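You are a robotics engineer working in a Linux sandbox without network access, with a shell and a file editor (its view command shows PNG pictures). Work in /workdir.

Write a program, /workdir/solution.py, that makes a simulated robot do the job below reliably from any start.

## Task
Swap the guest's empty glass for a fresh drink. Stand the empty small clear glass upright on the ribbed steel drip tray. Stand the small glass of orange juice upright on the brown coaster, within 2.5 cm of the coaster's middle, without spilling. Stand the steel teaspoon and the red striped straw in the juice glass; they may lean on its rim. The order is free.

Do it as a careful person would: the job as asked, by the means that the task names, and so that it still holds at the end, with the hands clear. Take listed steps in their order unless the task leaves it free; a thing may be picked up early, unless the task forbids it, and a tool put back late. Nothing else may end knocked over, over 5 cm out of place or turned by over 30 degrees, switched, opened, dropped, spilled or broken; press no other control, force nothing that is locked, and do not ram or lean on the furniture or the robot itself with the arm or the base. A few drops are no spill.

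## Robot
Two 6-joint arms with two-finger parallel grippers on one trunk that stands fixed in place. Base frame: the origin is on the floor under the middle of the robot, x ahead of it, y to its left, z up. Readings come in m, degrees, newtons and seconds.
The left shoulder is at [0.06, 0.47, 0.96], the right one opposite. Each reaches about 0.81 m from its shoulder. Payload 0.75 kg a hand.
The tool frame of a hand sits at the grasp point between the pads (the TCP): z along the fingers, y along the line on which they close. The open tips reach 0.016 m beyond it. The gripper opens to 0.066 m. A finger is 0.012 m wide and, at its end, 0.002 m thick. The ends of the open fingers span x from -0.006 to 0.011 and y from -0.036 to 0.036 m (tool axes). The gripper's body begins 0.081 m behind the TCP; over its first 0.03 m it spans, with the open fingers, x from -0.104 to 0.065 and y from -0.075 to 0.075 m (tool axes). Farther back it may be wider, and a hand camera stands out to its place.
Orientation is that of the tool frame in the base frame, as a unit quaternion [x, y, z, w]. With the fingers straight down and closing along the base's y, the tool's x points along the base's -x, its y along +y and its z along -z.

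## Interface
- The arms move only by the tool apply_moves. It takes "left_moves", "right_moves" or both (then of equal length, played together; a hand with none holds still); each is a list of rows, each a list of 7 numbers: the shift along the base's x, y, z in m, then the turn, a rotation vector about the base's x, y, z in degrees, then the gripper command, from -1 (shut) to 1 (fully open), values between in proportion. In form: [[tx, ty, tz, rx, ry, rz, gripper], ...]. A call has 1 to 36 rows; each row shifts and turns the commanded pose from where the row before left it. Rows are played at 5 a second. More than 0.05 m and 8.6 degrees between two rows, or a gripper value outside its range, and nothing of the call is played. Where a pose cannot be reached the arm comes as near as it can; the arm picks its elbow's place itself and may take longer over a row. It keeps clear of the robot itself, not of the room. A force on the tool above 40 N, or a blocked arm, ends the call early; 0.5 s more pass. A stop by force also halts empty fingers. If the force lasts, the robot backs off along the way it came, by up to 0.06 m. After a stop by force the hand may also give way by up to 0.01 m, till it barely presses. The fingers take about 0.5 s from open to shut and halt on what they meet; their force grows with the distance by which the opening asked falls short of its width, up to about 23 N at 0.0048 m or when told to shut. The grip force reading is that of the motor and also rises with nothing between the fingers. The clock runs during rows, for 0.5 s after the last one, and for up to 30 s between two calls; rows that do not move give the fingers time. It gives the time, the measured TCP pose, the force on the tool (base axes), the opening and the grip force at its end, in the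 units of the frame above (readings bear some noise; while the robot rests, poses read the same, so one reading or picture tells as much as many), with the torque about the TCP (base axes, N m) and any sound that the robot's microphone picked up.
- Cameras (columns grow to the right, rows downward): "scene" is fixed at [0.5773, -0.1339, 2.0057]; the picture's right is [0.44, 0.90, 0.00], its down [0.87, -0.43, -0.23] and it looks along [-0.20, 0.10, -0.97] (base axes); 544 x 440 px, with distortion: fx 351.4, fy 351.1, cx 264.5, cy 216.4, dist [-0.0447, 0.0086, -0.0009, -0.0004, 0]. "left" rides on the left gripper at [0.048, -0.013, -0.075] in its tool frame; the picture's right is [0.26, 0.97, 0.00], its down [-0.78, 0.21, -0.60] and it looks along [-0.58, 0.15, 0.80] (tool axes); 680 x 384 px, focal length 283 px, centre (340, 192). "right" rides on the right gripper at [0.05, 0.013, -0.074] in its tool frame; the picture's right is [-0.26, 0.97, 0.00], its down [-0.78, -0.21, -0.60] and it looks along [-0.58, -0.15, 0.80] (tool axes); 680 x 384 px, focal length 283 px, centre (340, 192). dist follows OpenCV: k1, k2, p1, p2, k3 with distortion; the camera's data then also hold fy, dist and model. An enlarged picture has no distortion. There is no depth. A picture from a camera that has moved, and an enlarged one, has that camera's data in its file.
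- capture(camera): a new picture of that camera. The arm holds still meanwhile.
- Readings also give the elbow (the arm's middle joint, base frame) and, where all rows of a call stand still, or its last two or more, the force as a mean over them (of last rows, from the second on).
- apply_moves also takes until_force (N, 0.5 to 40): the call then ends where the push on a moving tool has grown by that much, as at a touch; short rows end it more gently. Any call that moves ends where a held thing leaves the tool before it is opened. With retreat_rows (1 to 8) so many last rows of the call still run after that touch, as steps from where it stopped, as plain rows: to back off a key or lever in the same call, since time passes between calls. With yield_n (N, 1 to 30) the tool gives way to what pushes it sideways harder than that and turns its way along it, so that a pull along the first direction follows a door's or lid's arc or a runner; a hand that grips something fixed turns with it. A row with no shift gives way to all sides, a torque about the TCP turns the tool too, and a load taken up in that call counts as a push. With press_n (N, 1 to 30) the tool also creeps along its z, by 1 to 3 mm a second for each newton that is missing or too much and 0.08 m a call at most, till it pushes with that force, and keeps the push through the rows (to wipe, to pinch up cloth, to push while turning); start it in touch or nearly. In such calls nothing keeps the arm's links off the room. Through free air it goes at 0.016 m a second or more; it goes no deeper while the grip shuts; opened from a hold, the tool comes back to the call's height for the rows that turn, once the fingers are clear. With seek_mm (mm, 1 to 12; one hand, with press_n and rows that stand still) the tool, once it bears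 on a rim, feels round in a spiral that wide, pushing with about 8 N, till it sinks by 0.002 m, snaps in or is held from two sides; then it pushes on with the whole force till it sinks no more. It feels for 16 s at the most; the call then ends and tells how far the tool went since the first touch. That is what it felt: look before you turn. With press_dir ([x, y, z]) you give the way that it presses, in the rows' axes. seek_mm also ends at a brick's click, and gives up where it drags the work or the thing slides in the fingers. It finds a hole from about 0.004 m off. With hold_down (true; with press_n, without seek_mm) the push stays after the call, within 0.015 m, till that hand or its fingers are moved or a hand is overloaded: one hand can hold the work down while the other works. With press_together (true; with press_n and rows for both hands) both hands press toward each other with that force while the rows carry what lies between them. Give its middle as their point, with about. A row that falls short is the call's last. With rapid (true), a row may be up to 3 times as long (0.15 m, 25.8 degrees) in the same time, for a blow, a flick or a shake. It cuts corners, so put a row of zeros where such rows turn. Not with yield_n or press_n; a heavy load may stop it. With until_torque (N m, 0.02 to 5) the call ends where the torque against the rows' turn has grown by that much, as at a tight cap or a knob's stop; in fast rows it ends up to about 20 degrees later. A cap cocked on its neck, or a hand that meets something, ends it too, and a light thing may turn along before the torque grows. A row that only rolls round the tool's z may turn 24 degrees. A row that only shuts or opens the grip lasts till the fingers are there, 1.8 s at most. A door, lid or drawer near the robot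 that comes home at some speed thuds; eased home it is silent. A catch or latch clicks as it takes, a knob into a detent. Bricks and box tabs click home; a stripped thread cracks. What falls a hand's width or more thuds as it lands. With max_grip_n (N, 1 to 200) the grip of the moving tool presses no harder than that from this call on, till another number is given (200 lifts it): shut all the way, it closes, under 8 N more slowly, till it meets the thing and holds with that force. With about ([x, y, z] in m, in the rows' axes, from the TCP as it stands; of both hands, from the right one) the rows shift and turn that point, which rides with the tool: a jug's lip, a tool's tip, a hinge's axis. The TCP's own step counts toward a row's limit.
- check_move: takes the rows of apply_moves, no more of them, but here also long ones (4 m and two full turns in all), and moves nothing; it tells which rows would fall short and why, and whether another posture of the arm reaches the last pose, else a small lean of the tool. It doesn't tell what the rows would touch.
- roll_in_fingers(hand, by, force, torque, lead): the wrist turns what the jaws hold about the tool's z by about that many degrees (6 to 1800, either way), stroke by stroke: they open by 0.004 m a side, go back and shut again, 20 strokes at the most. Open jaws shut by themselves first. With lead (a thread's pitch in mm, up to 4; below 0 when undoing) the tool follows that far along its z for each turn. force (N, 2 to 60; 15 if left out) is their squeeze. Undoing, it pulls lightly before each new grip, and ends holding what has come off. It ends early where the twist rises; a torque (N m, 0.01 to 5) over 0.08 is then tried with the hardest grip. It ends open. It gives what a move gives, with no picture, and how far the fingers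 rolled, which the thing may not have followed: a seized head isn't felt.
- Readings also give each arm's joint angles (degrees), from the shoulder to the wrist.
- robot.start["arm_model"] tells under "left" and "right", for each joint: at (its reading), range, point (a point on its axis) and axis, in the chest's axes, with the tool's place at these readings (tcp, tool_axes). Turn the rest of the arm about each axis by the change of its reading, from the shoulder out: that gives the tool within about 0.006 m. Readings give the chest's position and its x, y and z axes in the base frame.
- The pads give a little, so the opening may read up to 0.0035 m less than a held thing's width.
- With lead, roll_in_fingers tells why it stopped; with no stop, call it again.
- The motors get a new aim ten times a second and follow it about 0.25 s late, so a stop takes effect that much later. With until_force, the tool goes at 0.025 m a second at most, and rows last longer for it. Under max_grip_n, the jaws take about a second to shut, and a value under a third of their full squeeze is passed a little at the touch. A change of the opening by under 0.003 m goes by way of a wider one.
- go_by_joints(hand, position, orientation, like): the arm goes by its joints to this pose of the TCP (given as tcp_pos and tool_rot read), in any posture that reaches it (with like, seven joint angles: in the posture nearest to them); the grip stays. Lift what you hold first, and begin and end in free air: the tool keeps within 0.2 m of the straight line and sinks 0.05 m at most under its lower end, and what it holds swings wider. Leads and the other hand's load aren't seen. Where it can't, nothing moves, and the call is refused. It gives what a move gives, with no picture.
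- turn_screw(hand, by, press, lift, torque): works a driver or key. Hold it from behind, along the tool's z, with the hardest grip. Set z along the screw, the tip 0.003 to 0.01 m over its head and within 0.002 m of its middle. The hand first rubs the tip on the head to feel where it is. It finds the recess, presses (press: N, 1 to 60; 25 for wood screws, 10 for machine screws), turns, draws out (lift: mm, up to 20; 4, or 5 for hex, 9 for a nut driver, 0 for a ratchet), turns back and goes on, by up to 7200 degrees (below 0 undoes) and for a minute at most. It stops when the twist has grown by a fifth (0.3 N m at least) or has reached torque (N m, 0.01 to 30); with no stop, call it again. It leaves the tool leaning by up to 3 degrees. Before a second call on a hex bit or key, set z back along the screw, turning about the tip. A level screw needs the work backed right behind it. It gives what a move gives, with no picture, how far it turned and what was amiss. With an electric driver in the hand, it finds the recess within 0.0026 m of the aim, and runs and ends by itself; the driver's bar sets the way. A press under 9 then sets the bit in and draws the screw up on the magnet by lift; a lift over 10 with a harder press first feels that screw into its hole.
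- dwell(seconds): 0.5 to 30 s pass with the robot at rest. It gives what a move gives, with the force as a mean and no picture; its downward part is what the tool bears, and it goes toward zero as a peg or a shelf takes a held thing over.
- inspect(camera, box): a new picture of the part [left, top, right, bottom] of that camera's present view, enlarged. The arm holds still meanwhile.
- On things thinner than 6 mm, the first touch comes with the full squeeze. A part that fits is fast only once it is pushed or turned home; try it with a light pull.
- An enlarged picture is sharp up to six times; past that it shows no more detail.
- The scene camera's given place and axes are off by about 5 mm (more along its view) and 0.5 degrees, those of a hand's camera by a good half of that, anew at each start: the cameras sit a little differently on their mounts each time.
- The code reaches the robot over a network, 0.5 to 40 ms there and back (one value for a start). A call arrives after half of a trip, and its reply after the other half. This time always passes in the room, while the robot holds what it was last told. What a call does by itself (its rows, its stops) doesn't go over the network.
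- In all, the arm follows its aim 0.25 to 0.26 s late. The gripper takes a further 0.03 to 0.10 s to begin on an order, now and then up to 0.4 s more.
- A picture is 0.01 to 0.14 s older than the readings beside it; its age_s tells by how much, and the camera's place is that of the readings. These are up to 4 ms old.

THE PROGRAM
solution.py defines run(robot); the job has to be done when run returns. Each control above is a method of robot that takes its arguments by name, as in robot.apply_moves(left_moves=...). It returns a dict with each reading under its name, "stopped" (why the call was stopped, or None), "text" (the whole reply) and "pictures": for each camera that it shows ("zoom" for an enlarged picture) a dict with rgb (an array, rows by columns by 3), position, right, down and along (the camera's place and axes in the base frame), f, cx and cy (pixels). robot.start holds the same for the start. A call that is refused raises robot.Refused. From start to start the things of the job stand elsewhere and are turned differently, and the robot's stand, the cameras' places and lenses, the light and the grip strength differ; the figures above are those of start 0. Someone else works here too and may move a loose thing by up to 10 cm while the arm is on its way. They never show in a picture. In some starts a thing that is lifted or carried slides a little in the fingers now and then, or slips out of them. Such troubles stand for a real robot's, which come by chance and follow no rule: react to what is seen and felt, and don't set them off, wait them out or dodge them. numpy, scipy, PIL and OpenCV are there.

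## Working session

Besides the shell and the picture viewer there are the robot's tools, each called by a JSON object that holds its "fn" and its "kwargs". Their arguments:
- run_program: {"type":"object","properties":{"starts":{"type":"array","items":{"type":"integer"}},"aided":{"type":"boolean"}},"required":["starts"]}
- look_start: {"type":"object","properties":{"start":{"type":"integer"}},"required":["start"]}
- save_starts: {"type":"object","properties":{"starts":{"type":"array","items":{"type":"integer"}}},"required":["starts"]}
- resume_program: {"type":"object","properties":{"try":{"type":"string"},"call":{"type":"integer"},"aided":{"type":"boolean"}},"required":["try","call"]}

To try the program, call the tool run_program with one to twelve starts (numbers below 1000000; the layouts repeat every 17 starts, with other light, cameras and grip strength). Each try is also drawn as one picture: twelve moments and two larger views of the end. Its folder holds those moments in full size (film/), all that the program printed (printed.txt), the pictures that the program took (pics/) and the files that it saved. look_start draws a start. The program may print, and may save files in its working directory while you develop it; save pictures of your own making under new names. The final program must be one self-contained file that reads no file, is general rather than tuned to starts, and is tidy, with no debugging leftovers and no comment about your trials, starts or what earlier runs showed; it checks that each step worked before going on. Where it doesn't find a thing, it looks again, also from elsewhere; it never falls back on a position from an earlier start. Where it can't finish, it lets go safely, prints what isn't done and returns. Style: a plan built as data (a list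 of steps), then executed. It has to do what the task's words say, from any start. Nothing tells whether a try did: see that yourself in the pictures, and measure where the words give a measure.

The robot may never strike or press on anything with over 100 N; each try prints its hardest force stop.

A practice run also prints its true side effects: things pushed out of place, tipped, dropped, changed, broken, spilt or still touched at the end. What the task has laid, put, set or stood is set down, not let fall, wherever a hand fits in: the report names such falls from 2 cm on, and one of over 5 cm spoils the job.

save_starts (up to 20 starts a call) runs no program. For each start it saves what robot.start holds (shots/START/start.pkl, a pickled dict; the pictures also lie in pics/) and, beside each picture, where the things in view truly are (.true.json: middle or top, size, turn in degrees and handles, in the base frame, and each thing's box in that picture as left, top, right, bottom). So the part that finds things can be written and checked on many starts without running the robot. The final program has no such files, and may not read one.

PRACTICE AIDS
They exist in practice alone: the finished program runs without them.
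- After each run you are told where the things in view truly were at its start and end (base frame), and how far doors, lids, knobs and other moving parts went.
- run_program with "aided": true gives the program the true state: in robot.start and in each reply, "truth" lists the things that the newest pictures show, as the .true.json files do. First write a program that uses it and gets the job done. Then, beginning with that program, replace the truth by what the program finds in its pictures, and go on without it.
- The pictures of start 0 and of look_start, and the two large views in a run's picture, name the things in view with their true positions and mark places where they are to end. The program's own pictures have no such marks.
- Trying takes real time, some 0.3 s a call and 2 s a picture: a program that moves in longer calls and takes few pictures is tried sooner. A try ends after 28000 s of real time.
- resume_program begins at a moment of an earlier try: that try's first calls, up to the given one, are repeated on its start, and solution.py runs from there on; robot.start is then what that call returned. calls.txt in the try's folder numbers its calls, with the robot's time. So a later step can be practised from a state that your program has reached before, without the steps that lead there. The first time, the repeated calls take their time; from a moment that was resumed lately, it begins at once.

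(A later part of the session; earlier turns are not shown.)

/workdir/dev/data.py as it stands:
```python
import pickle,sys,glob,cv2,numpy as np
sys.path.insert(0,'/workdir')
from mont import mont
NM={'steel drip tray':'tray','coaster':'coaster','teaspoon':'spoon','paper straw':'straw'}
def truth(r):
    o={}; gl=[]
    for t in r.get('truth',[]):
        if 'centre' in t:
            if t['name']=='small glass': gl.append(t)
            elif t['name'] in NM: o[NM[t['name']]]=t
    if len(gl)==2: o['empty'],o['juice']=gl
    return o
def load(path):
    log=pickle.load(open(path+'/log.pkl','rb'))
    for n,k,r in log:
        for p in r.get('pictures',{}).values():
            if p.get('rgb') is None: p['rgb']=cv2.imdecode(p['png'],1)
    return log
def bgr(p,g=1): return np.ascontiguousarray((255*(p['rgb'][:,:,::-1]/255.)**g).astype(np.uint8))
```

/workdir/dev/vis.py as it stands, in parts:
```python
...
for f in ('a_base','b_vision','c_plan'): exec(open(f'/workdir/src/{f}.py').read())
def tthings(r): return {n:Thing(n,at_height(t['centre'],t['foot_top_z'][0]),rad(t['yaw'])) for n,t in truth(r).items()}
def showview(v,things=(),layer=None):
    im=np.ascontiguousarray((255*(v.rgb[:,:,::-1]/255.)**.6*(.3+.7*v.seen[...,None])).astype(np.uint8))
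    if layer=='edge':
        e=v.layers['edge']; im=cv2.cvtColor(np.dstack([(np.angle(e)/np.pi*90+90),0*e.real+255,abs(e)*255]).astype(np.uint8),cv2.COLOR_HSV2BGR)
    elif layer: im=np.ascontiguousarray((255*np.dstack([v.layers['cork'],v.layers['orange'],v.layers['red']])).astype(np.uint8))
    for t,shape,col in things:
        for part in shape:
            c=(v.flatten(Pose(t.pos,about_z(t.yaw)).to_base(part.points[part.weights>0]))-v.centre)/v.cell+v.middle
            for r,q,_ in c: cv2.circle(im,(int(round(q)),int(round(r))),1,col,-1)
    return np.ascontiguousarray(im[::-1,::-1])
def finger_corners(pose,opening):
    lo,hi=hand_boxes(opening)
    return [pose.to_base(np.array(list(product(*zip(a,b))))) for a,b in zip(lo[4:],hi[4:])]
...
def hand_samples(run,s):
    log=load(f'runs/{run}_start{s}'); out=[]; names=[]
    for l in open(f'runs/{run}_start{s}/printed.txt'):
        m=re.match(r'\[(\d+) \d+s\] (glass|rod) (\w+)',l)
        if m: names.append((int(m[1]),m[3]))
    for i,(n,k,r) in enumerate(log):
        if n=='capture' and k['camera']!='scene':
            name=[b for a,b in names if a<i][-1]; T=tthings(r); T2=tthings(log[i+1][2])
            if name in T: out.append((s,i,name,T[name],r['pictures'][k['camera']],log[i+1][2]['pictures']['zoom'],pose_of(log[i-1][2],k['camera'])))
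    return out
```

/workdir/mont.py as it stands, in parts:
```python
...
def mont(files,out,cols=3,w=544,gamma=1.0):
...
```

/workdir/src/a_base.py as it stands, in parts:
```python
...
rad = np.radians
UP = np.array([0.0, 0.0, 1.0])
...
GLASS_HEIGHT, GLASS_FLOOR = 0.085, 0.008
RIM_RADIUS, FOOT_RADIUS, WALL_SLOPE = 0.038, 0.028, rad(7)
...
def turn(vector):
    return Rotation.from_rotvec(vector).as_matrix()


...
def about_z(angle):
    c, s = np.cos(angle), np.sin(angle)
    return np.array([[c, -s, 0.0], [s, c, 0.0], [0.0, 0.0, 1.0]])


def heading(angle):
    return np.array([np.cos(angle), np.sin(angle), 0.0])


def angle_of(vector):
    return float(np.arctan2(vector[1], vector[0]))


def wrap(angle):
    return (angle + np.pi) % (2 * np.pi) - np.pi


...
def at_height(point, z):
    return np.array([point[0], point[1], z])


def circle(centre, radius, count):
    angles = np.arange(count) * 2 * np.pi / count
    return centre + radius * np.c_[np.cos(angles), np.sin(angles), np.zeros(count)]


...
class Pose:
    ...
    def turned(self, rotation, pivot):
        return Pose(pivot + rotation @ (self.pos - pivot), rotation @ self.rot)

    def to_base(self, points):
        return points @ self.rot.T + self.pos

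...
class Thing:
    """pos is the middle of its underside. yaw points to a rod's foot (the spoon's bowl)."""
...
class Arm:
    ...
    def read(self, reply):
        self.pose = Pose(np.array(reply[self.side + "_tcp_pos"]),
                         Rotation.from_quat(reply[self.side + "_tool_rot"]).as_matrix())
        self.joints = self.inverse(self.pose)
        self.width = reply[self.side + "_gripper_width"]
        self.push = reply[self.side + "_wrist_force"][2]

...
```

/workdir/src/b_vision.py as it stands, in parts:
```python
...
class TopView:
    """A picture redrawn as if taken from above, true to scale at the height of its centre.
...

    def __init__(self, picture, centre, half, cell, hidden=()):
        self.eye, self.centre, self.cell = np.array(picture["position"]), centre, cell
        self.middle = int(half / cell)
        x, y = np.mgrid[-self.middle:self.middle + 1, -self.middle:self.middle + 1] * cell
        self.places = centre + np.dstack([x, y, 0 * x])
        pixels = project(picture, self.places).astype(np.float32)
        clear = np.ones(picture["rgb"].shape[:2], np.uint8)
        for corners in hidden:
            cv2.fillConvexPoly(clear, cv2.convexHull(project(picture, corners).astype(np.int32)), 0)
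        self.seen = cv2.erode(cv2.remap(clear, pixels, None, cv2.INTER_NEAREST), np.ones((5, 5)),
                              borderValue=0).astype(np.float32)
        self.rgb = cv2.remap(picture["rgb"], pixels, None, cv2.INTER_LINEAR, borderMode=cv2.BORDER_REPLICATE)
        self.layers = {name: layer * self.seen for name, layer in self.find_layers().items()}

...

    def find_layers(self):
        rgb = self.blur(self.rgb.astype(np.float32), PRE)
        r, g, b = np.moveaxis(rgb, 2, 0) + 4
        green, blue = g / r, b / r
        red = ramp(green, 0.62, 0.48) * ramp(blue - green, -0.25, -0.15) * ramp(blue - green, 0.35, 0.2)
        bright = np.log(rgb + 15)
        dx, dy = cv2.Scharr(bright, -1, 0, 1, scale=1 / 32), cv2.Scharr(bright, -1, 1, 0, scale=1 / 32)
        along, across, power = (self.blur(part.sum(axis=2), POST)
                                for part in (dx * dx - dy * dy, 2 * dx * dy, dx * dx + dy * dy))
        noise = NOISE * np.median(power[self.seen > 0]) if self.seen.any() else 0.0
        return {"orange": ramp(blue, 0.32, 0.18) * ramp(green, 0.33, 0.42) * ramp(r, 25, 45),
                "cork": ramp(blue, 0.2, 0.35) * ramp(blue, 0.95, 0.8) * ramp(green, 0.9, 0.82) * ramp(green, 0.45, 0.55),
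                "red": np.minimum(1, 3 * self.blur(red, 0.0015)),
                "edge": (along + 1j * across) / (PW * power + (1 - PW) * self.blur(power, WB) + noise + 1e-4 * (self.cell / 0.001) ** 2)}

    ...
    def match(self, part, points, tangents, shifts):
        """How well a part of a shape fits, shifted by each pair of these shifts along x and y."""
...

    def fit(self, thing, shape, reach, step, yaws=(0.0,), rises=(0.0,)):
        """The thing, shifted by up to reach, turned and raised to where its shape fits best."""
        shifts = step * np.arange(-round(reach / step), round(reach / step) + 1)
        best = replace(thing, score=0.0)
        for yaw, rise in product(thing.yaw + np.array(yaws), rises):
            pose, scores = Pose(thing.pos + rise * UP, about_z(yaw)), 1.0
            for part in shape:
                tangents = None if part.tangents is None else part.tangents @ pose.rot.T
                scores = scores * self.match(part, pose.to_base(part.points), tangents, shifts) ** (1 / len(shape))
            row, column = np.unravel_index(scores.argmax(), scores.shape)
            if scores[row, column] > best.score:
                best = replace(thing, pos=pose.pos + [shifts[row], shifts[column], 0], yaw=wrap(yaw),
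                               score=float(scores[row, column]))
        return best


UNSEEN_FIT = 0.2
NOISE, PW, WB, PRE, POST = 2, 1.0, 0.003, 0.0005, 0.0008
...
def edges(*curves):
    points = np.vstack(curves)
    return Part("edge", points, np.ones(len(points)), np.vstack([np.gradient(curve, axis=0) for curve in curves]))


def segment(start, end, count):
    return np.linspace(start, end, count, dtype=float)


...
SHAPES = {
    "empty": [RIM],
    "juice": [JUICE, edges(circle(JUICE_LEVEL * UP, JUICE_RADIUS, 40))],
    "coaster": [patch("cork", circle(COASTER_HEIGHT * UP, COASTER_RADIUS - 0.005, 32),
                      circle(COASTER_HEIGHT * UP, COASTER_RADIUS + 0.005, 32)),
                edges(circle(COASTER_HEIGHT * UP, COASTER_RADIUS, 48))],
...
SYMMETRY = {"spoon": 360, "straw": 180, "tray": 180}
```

View /tmp/m.png

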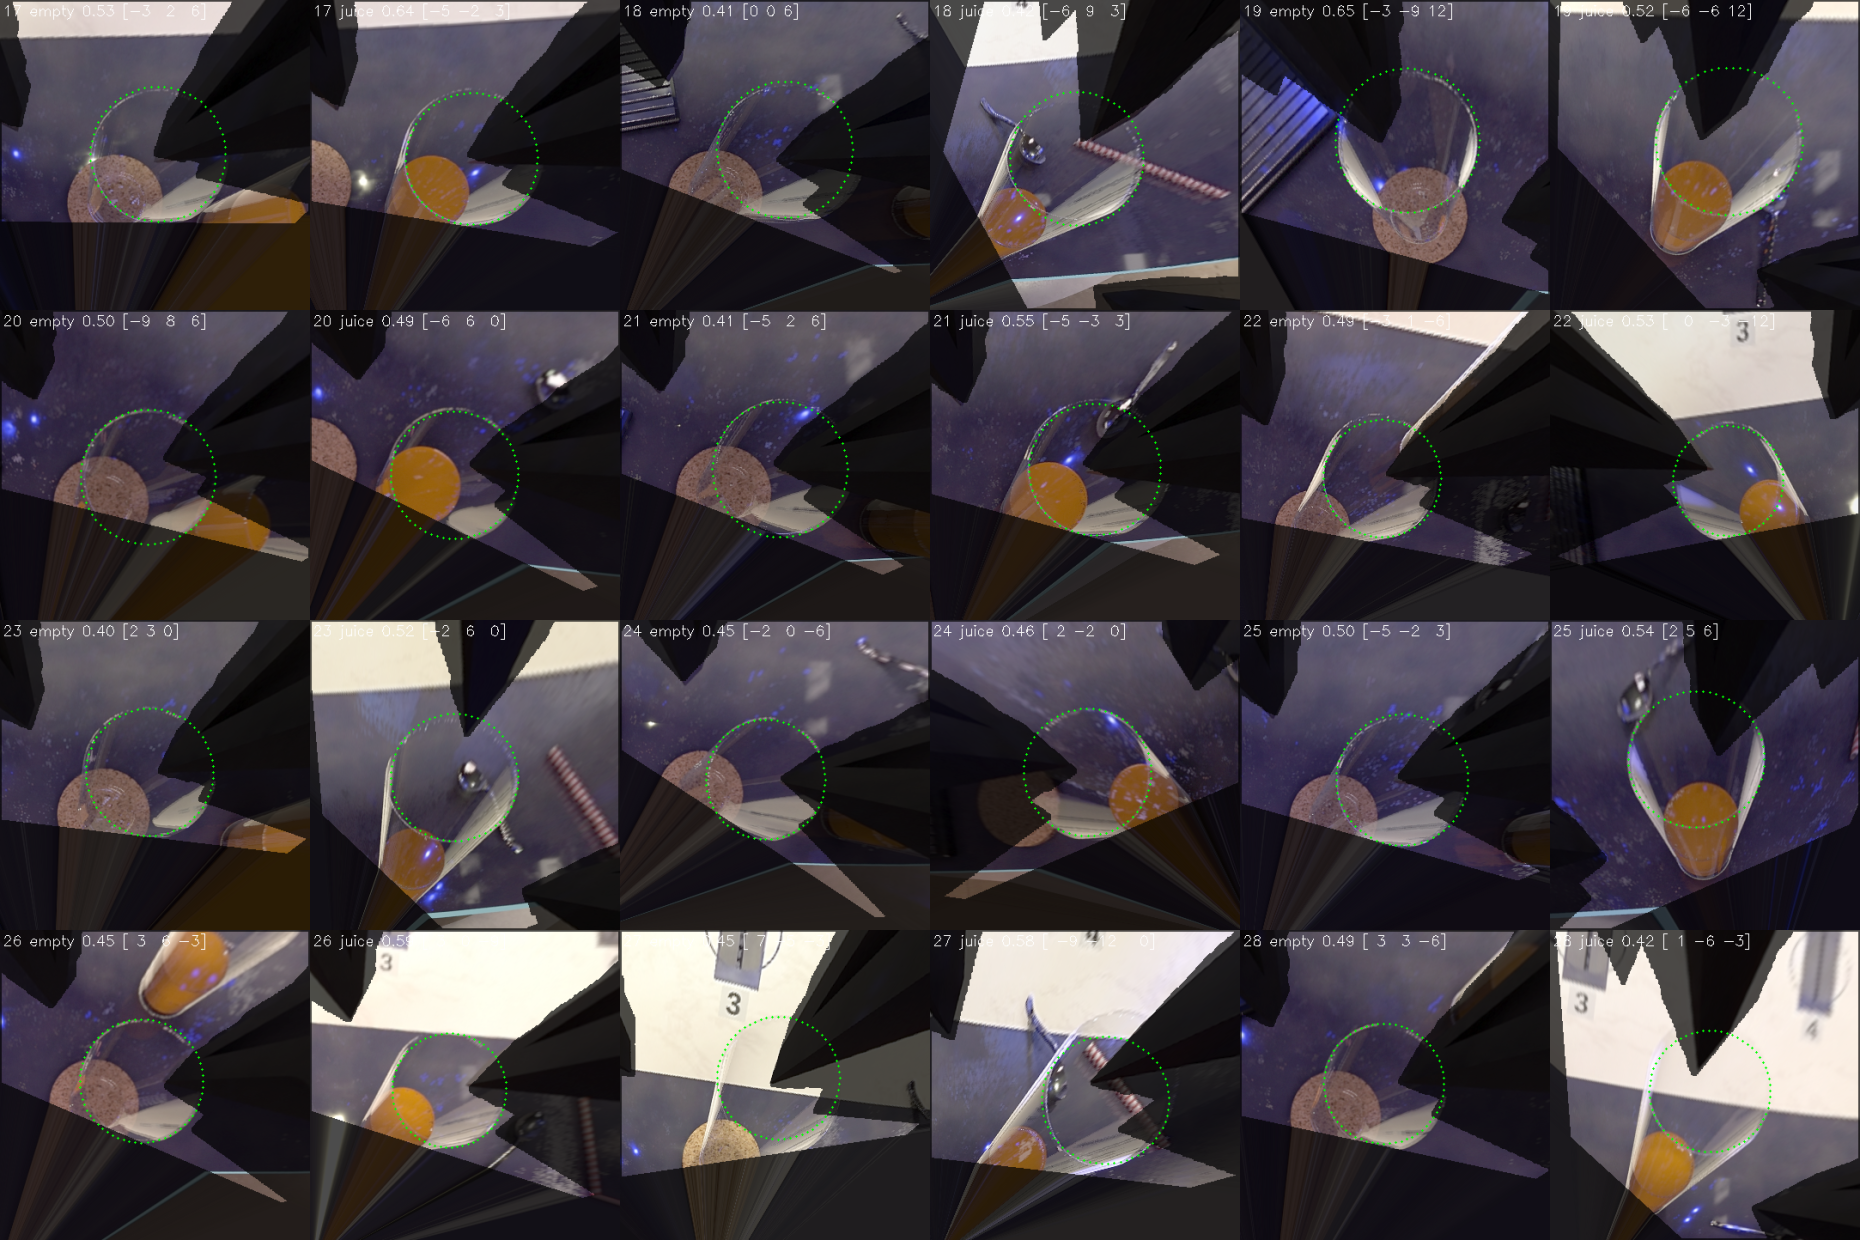

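```bash
cd /workdir && cat >> src/b_vision.py <<'EOF'


def glass_outline(eye, foot, base=True):
    """The rim, the flanks as they stand out from this eye, and the foot."""
    sight = eye - foot + FOOT_RADIUS / np.tan(WALL_SLOPE) * UP
    sideways = np.arccos(min(1.0, sight[2] * np.tan(WALL_SLOPE) / np.hypot(sight[0], sight[1])))
    flanks = [segment(FOOT_RADIUS * way, RIM_RADIUS * way + GLASS_HEIGHT * UP, 2 + int(NFL * sideways))
              for way in (heading(angle_of(sight) + sideways), heading(angle_of(sight) - sideways))]
    return edges(circle(GLASS_HEIGHT * UP, RIM_RADIUS - 0.001, 48), *flanks, *([circle(FZ * UP, FR, NFOOT)] if NFOOT else []))
NFL, NFOOT, FZ, FR = 10, 24, 0.004, 0.027
EOF
cat > /tmp/t10.py <<'EOF'
exec(open('/workdir/dev/vis.py').read())
import multiprocessing as mp
cv2.setNumThreads(1)
H=[(s,i,n,Thing(n,*t),p,z,Pose(*o)) for s,i,n,t,p,z,o in pickle.load(open('/tmp/hand.pkl','rb'))]
G=[h for h in H if h[2] in('empty','juice')]; NG=[h for h in H if h[2] in('spoon','straw')][::3]
SC=[]
for s in range(17,29):
    log=load(f'runs/006_start{s}'); ps=[(r,p) for n,k,r in log[1:] for c,p in r.get('pictures',{}).items()]
    SC.append((tthings(ps[6][0])['empty'],ps[6][1],tthings(ps[9][0])['empty'],ps[9][1],ps[5][1],tthings(ps[5][0])['spoon']))
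def ev(cfg):
    globals().update(dict(NOISE=2,PW=1.,WB=.003,PRE=.0005,POST=.0008,NFL=10,NFOOT=24,FZ=.004,FR=.027,ZOOM=0)); globals().update(cfg)
    tr=[];er=[];fa=[]
    for s,i,n,t,p,z,pose in G:
        v=TopView(z if ZOOM else p,t.pos+.06*UP,.1,.0006,finger_corners(pose,.066))
        f=v.fit(t,[glass_outline(v.eye,t.pos)],.025,.0015,rises=(-.008,-.004,0,.004,.008)); tr.append(f.score); er.append((f.pos-t.pos)*1e3)
    for s,i,n,t,p,z,pose in NG:
        c=pose.pos+.03*pose.rot[:,2]-.06*UP; t=Thing('empty',c)
        v=TopView(z if ZOOM else p,t.pos+.06*UP,.1,.0006,finger_corners(pose,.066))
        fa.append(v.fit(t,[glass_outline(v.eye,t.pos)],.025,.0015,rises=(-.008,-.004,0,.004,.008)).score)
    o=f'{cfg} hand true {np.min(tr):.2f}/{np.mean(tr):.2f} false {np.max(fa):.2f}/{np.mean(fa):.2f} err {np.sqrt(np.mean(np.square(er),0)).round(1)}'
    A=[]
    for a,pa,b,pb,ps,sp in SC:
        row=[]
        for t,p,reach in((a,pa,.02),(b,pb,.02),(replace(b,pos=b.pos+[.05,.04,0]),pb,.02),(replace(sp,pos=sp.pos),ps,.06)):
            v=TopView(p,t.pos+.04*UP,.14,.0006); row.append(v.fit(t,[glass_outline(v.eye,t.pos)],reach,.0015).score)
        A.append(row)
    A=np.array(A); return o+f' | coaster {A[:,0].min():.2f}/{A[:,0].mean():.2f} tray {A[:,1].min():.2f}/{A[:,1].mean():.2f} falsetray {A[:,2].max():.2f} falsecounter {A[:,3].max():.2f}'
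with mp.Pool(2) as p:
    for o in p.imap(ev,eval(sys.argv[1])): print(o,flush=True)
EOF
python3 /tmp/t10.py "[{},dict(ZOOM=1),dict(NFOOT=0),dict(NFOOT=0,NFL=0),dict(NFL=20),dict(PW=.5),dict(PW=0.),dict(NOISE=.5),dict(NOISE=5),dict(PRE=.0003),dict(PRE=.0008),dict(POST=.0005),dict(POST=.0013),dict(FZ=.008,FR=.026),dict(FZ=0,FR=.028)]"
```

```text
{} hand true 0.25/0.35 false 0.28/0.21 err [6.7 5.4 5.8] | coaster 0.31/0.44 tray 0.18/0.32 falsetray 0.27 falsecounter 0.26
{'ZOOM': 1} hand true 0.25/0.37 false 0.28/0.22 err [6.6 5.8 5.7] | coaster 0.31/0.44 tray 0.18/0.32 falsetray 0.27 falsecounter 0.26
{'NFOOT': 0} hand true 0.30/0.40 false 0.32/0.26 err [7.1 6.3 6.2] | coaster 0.30/0.44 tray 0.18/0.33 falsetray 0.35 falsecounter 0.37
{'NFOOT': 0, 'NFL': 0} hand true 0.37/0.46 false 0.33/0.26 err [4.4 5.4 5.1] | coaster 0.42/0.51 tray 0.19/0.32 falsetray 0.25 falsecounter 0.28
{'NFL': 20} hand true 0.25/0.35 false 0.31/0.23 err [9.5 6.5 6.1] | coaster 0.27/0.42 tray 0.18/0.33 falsetray 0.36 falsecounter 0.32
{'PW': 0.5} hand true 0.28/0.38 false 0.27/0.21 err [7.2 6.7 5.3] | coaster 0.34/0.47 tray 0.16/0.32 falsetray 0.29 falsecounter 0.29
{'PW': 0.0} hand true 0.39/0.52 false 0.32/0.25 err [6.6 9.7 5.8] | coaster 0.44/0.60 tray 0.17/0.39 falsetray 0.37 falsecounter 0.49
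{'NOISE': 0.5} hand true 0.27/0.38 false 0.31/0.23 err [7.1 5.4 6.4] | coaster 0.32/0.46 tray 0.22/0.37 falsetray 0.32 falsecounter 0.28
{'NOISE': 5} hand true 0.23/0.33 false 0.24/0.20 err [6.6 5.9 5.5] | coaster 0.30/0.42 tray 0.14/0.27 falsetray 0.22 falsecounter 0.26
{'PRE': 0.0003} hand true 0.24/0.35 false 0.26/0.21 err [6.8 5.4 5.4] | coaster 0.31/0.43 tray 0.19/0.33 falsetray 0.27 falsecounter 0.27
{'PRE': 0.0008} hand true 0.26/0.36 false 0.28/0.22 err [6.8 6.1 5.9] | coaster 0.33/0.47 tray 0.17/0.30 falsetray 0.27 falsecounter 0.27
{'POST': 0.0005} hand true 0.27/0.36 false 0.28/0.22 err [6.7 5.4 5.7] | coaster 0.33/0.44 tray 0.19/0.35 falsetray 0.31 falsecounter 0.26
{'POST': 0.0013} hand true 0.23/0.35 false 0.26/0.21 err [6.8 5.6 5.7] | coaster 0.32/0.43 tray 0.14/0.26 falsetray 0.23 falsecounter 0.29
{'FZ': 0.008, 'FR': 0.026} hand true 0.26/0.36 false 0.27/0.21 err [5.8 5.2 5.8] | coaster 0.29/0.42 tray 0.19/0.31 falsetray 0.28 falsecounter 0.26
{'FZ': 0, 'FR': 0.028} hand true 0.25/0.35 false 0.27/0.22 err [7.9 5.3 5.9] | coaster 0.33/0.46 tray 0.17/0.32 falsetray 0.27 falsecounter 0.27
```

```bash
cd /workdir && cat > /tmp/t11.py <<'EOF'
exec(open('/workdir/dev/vis.py').read())
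H=[(s,i,n,Thing(n,*t),p,z,Pose(*o)) for s,i,n,t,p,z,o in pickle.load(open('/tmp/hand.pkl','rb'))]
G=[h for h in H if h[2] in('empty','juice')]
ims=[]
for s,i,n,t,p,z,pose in [G[k] for k in (4,5,17,21)]:
    v=TopView(z,t.pos+.06*UP,.08,.0004,finger_corners(pose,.066))
    f=v.fit(t,[RIM],.025,.0015,rises=np.arange(-.012,.0121,.003))
    ims+=[showview(v,[(f,[glass_outline(v.eye,f.pos)],(0,255,0))]),showview(v,layer='edge')]
for s in (17,22,24,26):
    log=load(f'runs/006_start{s}'); ps=[(r,p) for n,k,r in log[1:] for c,p in r.get('pictures',{}).items()]
    t=tthings(ps[9][0])['empty']; v=TopView(ps[9][1],t.pos+.04*UP,.08,.0004)
    ims+=[showview(v),showview(v,layer='edge')]
mont(ims,'/tmp/m.png',4,401)
EOF
python3 /tmp/t11.py
```

```text
(no output)
```

View /tmp/m.png

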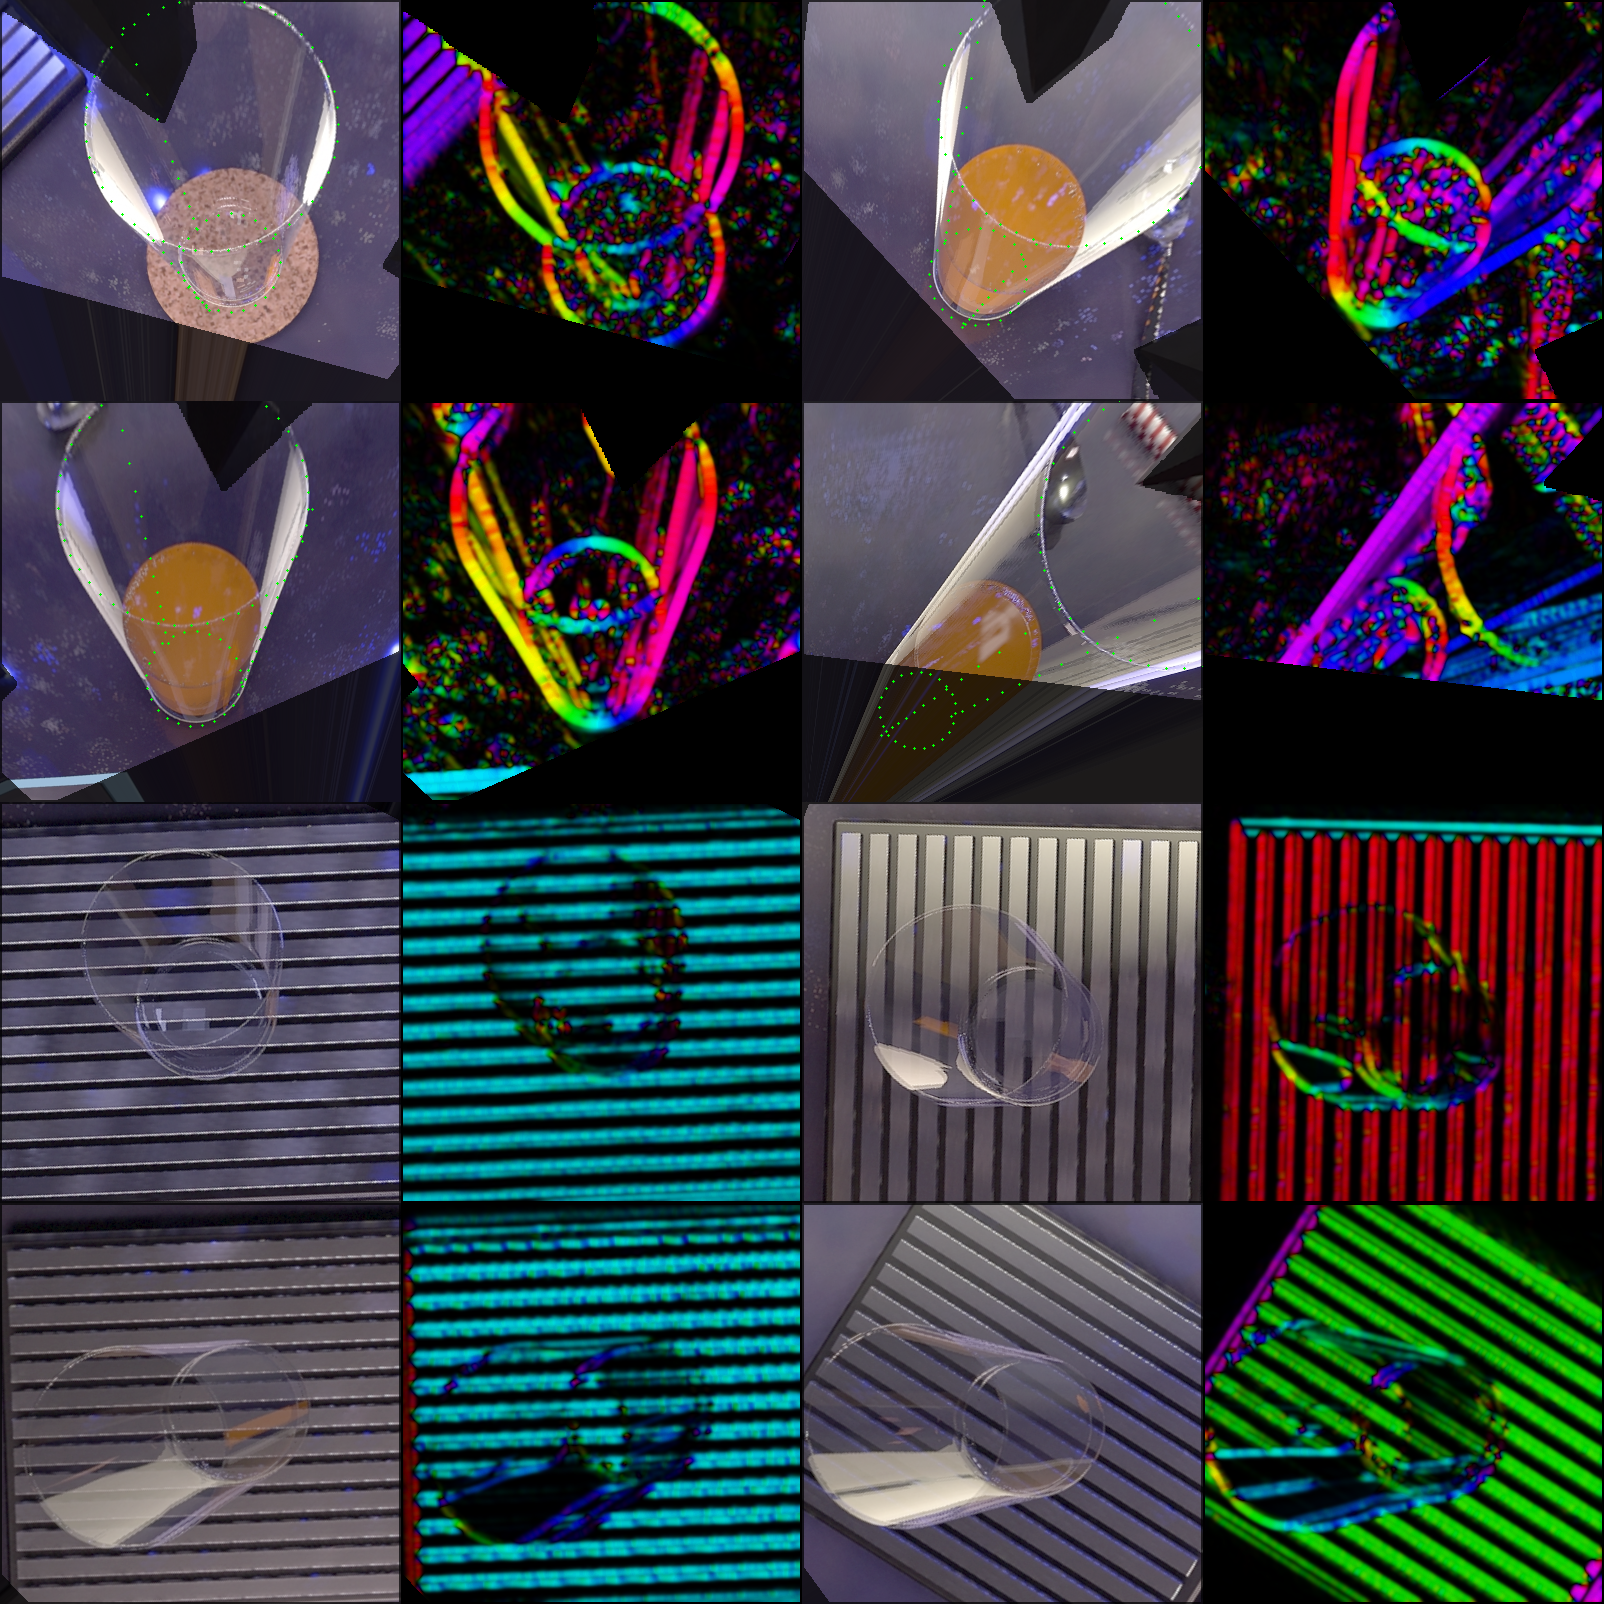

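```bash
cd /workdir && python3 - <<'EOF'
s=open('src/b_vision.py').read()
s=s.replace("def __init__(self, picture, centre, half, cell, hidden=()):","def __init__(self, picture, centre, half, cell, hidden=(), ribs=None):")
s=s.replace("self.find_layers().items()","self.find_layers(ribs).items()").replace("def find_layers(self):","def find_layers(self, ribs):")
s=s.replace('''        bright = np.log(rgb + 15)
''','''        bright = np.log(rgb + 15)
        if ribs is not None:
            shifts = np.outer(np.linspace(-RL, RL, 7), heading(ribs)) / self.cell
            bright -= np.median([cv2.warpAffine(bright, np.array([[1, 0, y], [0, 1, x]]), bright.shape[:2],
                                                borderMode=cv2.BORDER_REPLICATE) for x, y, _ in shifts], axis=0)
''')
s+="RL=.009\n"
open('src/b_vision.py','w').write(s)
s=open('dev/vis.py').read()
s=s.replace("rad(t['yaw']))","rad(t['yaw'])*(n in SYMMETRY))")
open('dev/vis.py','w').write(s)
s=open('/tmp/t10.py').read()
s=s.replace("Thing(n,*t),p,z","Thing(n,t[0],t[1]*(n in SYMMETRY)),p,z").replace("t.pos+.06*UP,.1,.0006","t.pos+.085*UP,.11,.0006")
s=s.replace("tthings(ps[5][0])['spoon']))","replace(tthings(ps[5][0])['spoon'],yaw=0),tthings(ps[9][0])['tray'].yaw+np.pi/2))").replace("for a,pa,b,pb,ps,sp in SC","for a,pa,b,pb,ps,sp,ry in SC")
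s=s.replace("v=TopView(p,t.pos+.04*UP,.14,.0006)","v=TopView(p,t.pos+.04*UP,.14,.0006,ribs=ry if p is pb else None)").replace("ZOOM=0)","ZOOM=1,RL=.009)")
open('/tmp/t10.py','w').write(s)
EOF
python3 /tmp/t10.py "[{},dict(ZOOM=0),dict(NFOOT=0),dict(NFOOT=0,NFL=0),dict(NFL=20),dict(PW=.5),dict(PW=0.2),dict(NOISE=.5),dict(NOISE=5),dict(PRE=.0003,POST=.0006),dict(RL=.006),dict(RL=.014),dict(FZ=.008,FR=.026),dict(FZ=0,FR=.028)]"
```

```text
{} hand true 0.32/0.46 false 0.30/0.22 err [4.3 6.1 4.7] | coaster 0.46/0.53 tray 0.32/0.44 falsetray 0.17 falsecounter 0.30
{'ZOOM': 0} hand true 0.32/0.44 false 0.31/0.22 err [4.5 5.1 5.3] | coaster 0.46/0.53 tray 0.32/0.44 falsetray 0.17 falsecounter 0.30
{'NFOOT': 0} hand true 0.35/0.53 false 0.38/0.27 err [3.8 5.2 4.6] | coaster 0.47/0.55 tray 0.29/0.46 falsetray 0.20 falsecounter 0.33
{'NFOOT': 0, 'NFL': 0} hand true 0.39/0.53 false 0.37/0.27 err [3.9 5.5 5. ] | coaster 0.45/0.54 tray 0.29/0.42 falsetray 0.21 falsecounter 0.28
{'NFL': 20} hand true 0.32/0.48 false 0.33/0.23 err [4.5 7.6 5.2] | coaster 0.47/0.54 tray 0.32/0.47 falsetray 0.20 falsecounter 0.36
{'PW': 0.5} hand true 0.35/0.52 false 0.28/0.22 err [4.8 6.5 6.1] | coaster 0.44/0.54 tray 0.31/0.47 falsetray 0.18 falsecounter 0.32
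{'PW': 0.2} hand true 0.40/0.61 false 0.33/0.25 err [4.6 6.5 5.9] | coaster 0.50/0.60 tray 0.36/0.53 falsetray 0.21 falsecounter 0.40
{'NOISE': 0.5} hand true 0.35/0.48 false 0.30/0.23 err [4.3 5.8 4.7] | coaster 0.47/0.54 tray 0.34/0.48 falsetray 0.20 falsecounter 0.35
{'NOISE': 5} hand true 0.29/0.43 false 0.30/0.22 err [4.4 5.4 5.1] | coaster 0.44/0.50 tray 0.29/0.40 falsetray 0.16 falsecounter 0.30
{'PRE': 0.0003, 'POST': 0.0006} hand true 0.31/0.45 false 0.30/0.22 err [4.2 5.6 5.2] | coaster 0.41/0.51 tray 0.31/0.46 falsetray 0.17 falsecounter 0.27
{'RL': 0.006} hand true 0.32/0.46 false 0.30/0.22 err [4.3 6.1 4.7] | coaster 0.46/0.53 tray 0.30/0.45 falsetray 0.16 falsecounter 0.30
{'RL': 0.014} hand true 0.32/0.46 false 0.30/0.22 err [4.3 6.1 4.7] | coaster 0.46/0.53 tray 0.31/0.43 falsetray 0.18 falsecounter 0.30
{'FZ': 0.008, 'FR': 0.026} hand true 0.33/0.46 false 0.29/0.22 err [4.3 5.4 5.2] | coaster 0.42/0.51 tray 0.30/0.43 falsetray 0.16 falsecounter 0.30
{'FZ': 0, 'FR': 0.028} hand true 0.32/0.45 false 0.31/0.23 err [4.3 5.4 5.4] | coaster 0.45/0.54 tray 0.33/0.45 falsetray 0.17 falsecounter 0.31
```

```bash
cd /workdir && sed -i 's/^NOISE, PW, WB, PRE, POST = .*/NOISE, PW, WB, PRE, POST = 1.5, 0.5, 0.003, 0.0005, 0.0008/' src/b_vision.py && cat > /tmp/t12.py <<'EOF'
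exec(open('/workdir/dev/vis.py').read())
H=[(s,i,n,Thing(n,t[0],t[1]*(n in SYMMETRY)),p,z,Pose(*o)) for s,i,n,t,p,z,o in pickle.load(open('/tmp/hand.pkl','rb'))]
ims=[]
for s,i,n,t,p,z,pose in [h for h in H if h[2]==sys.argv[1]][:30]:
    v=TopView(p,t.pos+.004*UP,.13,.0006,finger_corners(pose,.066))
    f=v.fit(t,SHAPES[n],.03,.002,rad(np.arange(-12,13,3)))
    f=v.fit(f,SHAPES[n],.008,.001,rad(np.arange(-2,2.1,1)),rises=(-.008,-.004,0,.004,.008))
    u=heading(t.yaw);w=np.cross(UP,u);e=f.pos-t.pos
    im=showview(v,[(f,SHAPES[n],(0,255,0))]); cv2.putText(im,f'{s} {f.score:.2f} {np.round(np.array([e@u,e@w,e[2]])*1e3).astype(int)} {np.degrees(wrap(f.yaw-t.yaw)):.0f}',(3,425),0,.8,(0,255,255),2); ims.append(im)
mont(ims,'/tmp/m.png',6,320)
EOF
python3 /tmp/t12.py spoon
```

```text
(no output)
```

View /tmp/m.png

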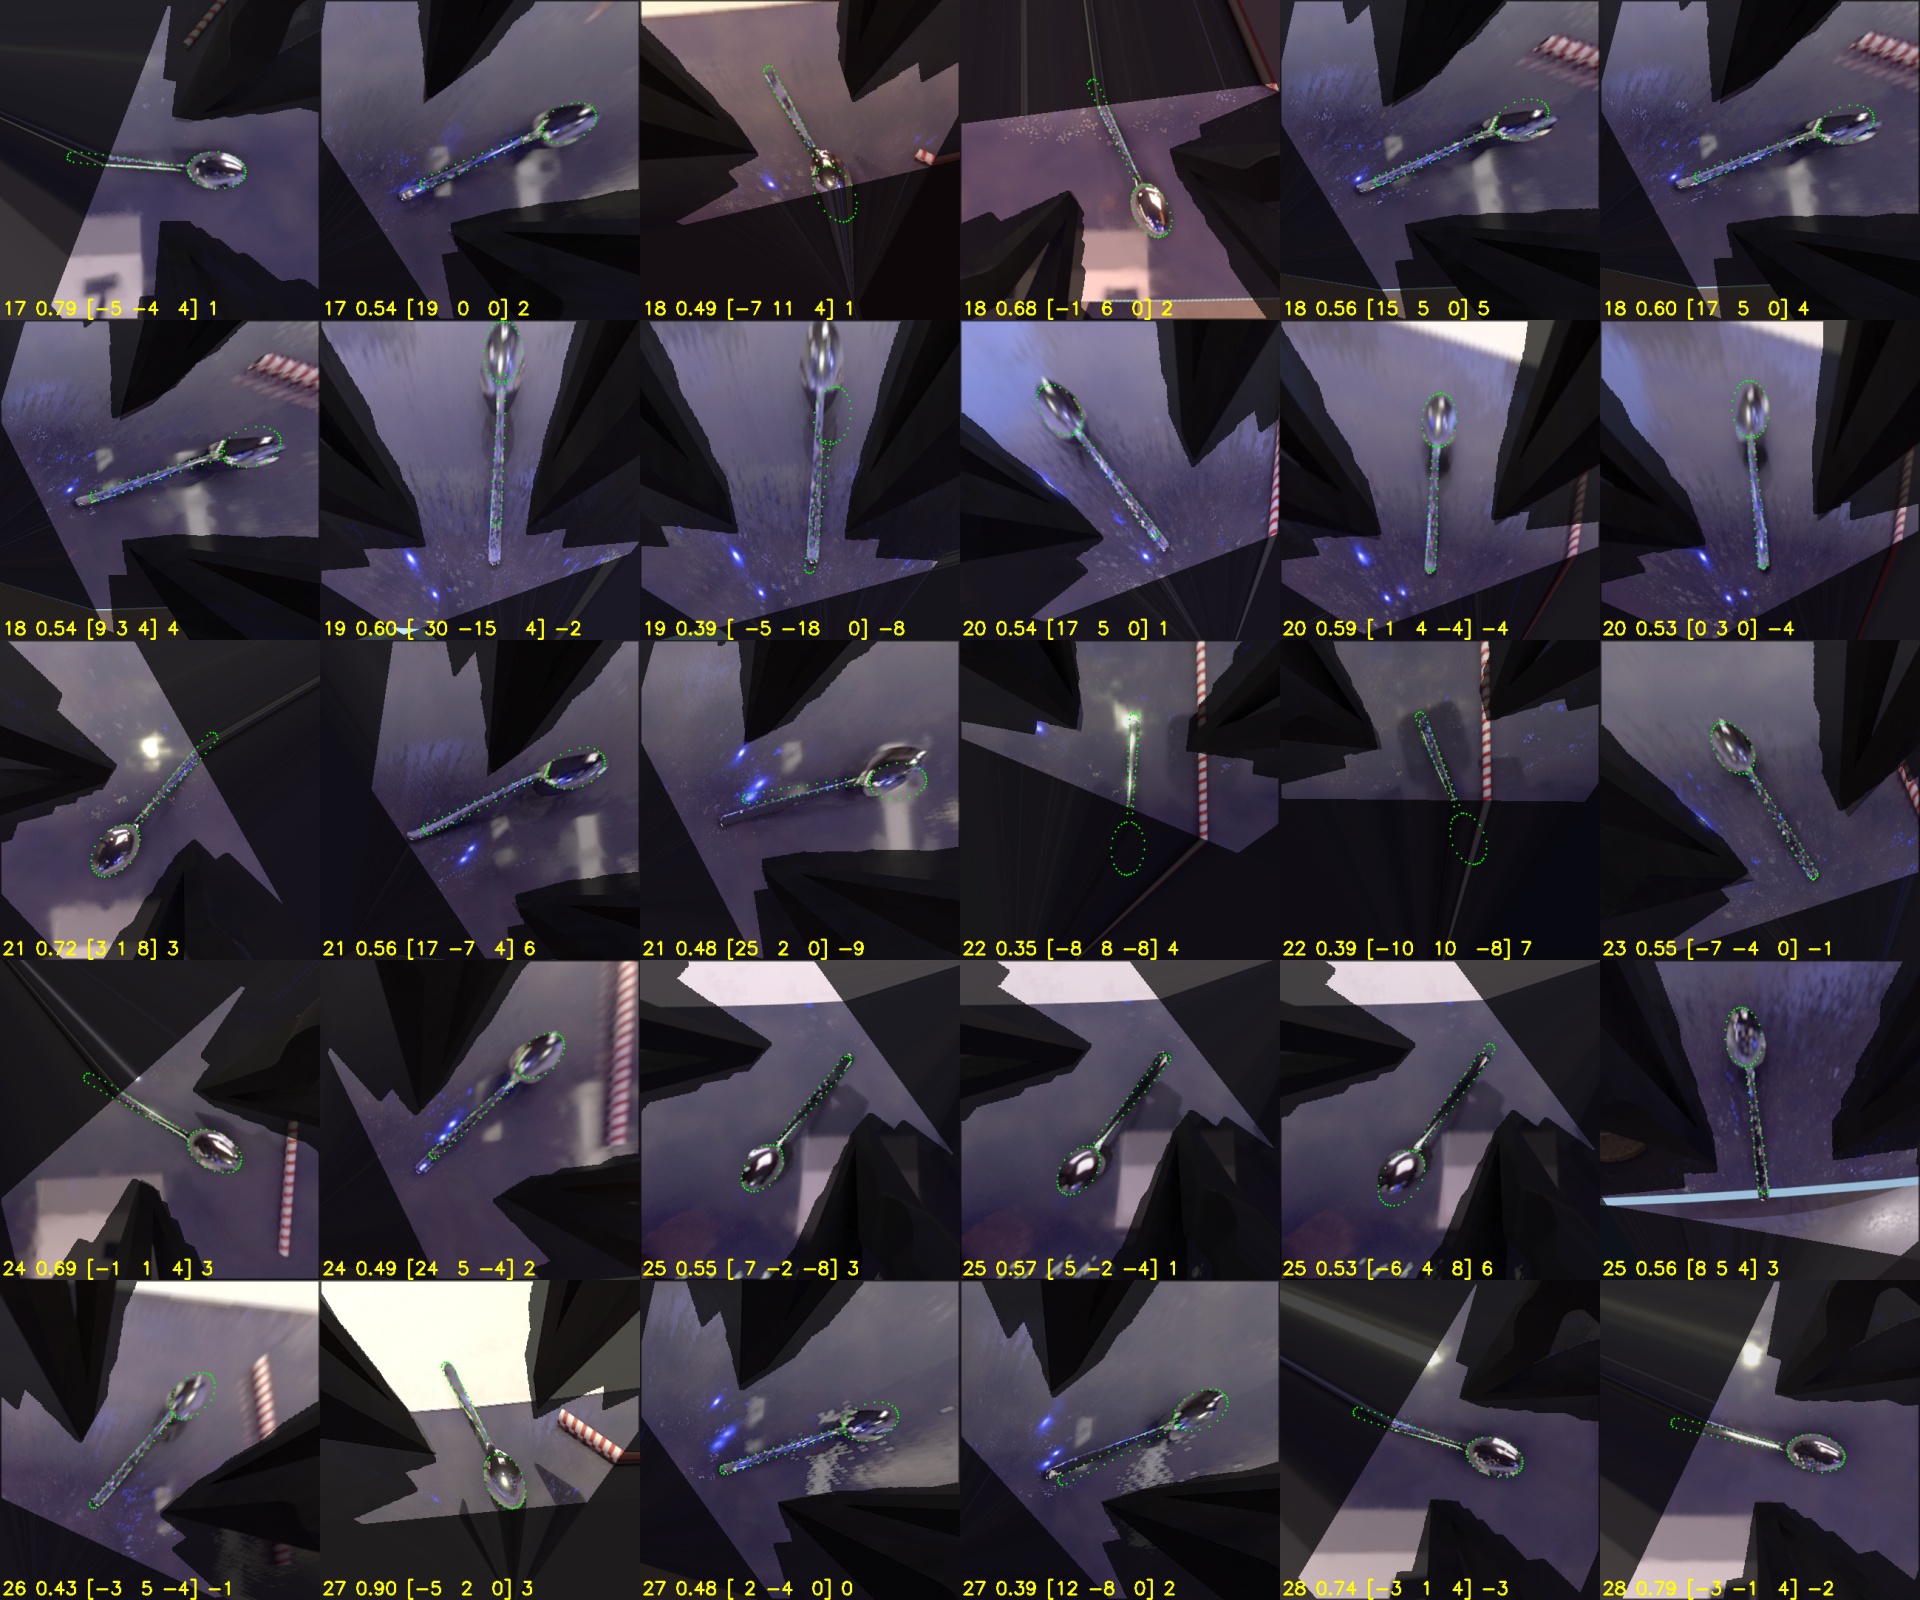

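```bash
cd /workdir && python3 - <<'EOF'
s=open('src/b_vision.py').read()
old=s[s.index("    def fit(self"):s.index("UNSEEN_FIT = 0.2")]
new='''    def fit(self, thing, shape, reach, step, yaws=(0.0,), rises=(0.0,), tilts=(0.0,)):
        """The thing, shifted by up to reach, turned and raised to where its shape fits best.

        The tilts, about the view's centre, allow for a camera that looks up or down more than it is read to.
        """
        shifts = step * np.arange(-round(reach / step), round(reach / step) + 1)
        level = heading(angle_of(self.centre - self.eye) + np.pi / 2)
        best = replace(thing, score=0.0)
        for yaw, rise, tilt in product(thing.yaw + np.array(yaws), rises, tilts):
            pose = Pose(thing.pos + rise * UP, about_z(yaw)).turned(turn(tilt * level), self.centre)
            scores = 1 - 20 * tilt ** 2 * TP - 1000 * rise ** 2 * RP
            for part in shape:
                tangents = None if part.tangents is None else part.tangents @ pose.rot.T
                scores = scores * self.match(part, pose.to_base(part.points), tangents, shifts) ** (1 / len(shape))
            row, column = np.unravel_index(scores.argmax(), scores.shape)
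            if scores[row, column] > best.score:
                best = replace(thing, pos=thing.pos + [shifts[row], shifts[column], rise], yaw=wrap(yaw),
                               score=float(scores[row, column]))
                best.tilt=tilt
        return best


'''
s=s.replace(old,new)+"TP,RP=.5,1\n"
open('src/b_vision.py','w').write(s)
s=open('dev/vis.py').read()
s=s.replace("Pose(t.pos,about_z(t.yaw)).to_base","Pose(t.pos,about_z(t.yaw)).turned(turn(getattr(t,'tilt',0)*heading(angle_of(v.centre-v.eye)+np.pi/2)),v.centre).to_base")
open('dev/vis.py','w').write(s)
EOF
cat > /tmp/t12.py <<'EOF'
exec(open('/workdir/dev/vis.py').read())
H=[(s,i,n,Thing(n,t[0],t[1]*(n in SYMMETRY)),p,z,Pose(*o)) for s,i,n,t,p,z,o in pickle.load(open('/tmp/hand.pkl','rb'))]
ims=[];E=[]
for s,i,n,t,p,z,pose in [h for h in H if h[2]==sys.argv[1]][:30]:
    t0=time.time()
    v=TopView(p,at_height(pose.pos+.035*pose.rot[:,2],.904),.2,.0007,finger_corners(pose,.066))
    f=v.fit(t,SHAPES[n],.03,.002,rad(np.arange(-10,11,2.5)),tilts=rad(np.arange(-6,7,2)))
    f=v.fit(f,SHAPES[n],.008,.001,rad(np.arange(-2,2.1,1)),rises=(-.008,-.004,0,.004,.008),tilts=rad(np.arange(-6,7,1)))
    u=heading(t.yaw);w=np.cross(UP,u);e=f.pos-t.pos; E.append([e@u,e@w,e[2]])
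    im=showview(v,[(f,SHAPES[n],(0,255,0))])[100:-100,100:-100].copy(); cv2.putText(im,f'{s} {f.score:.2f} {np.round(np.array([e@u,e@w,e[2]])*1e3).astype(int)} {np.degrees(wrap(f.yaw-t.yaw)):.0f} t{np.degrees(f.tilt):.0f}',(3,360),0,.7,(0,255,255),2); ims.append(im)
print(time.time()-t0,np.sqrt(np.mean(np.square(E),0))*1e3)
mont(ims,'/tmp/m.png',6,320)
EOF
python3 /tmp/t12.py spoon
```

```text
0.8315844535827637 [11.07240861  5.86814288  2.52982213]
```

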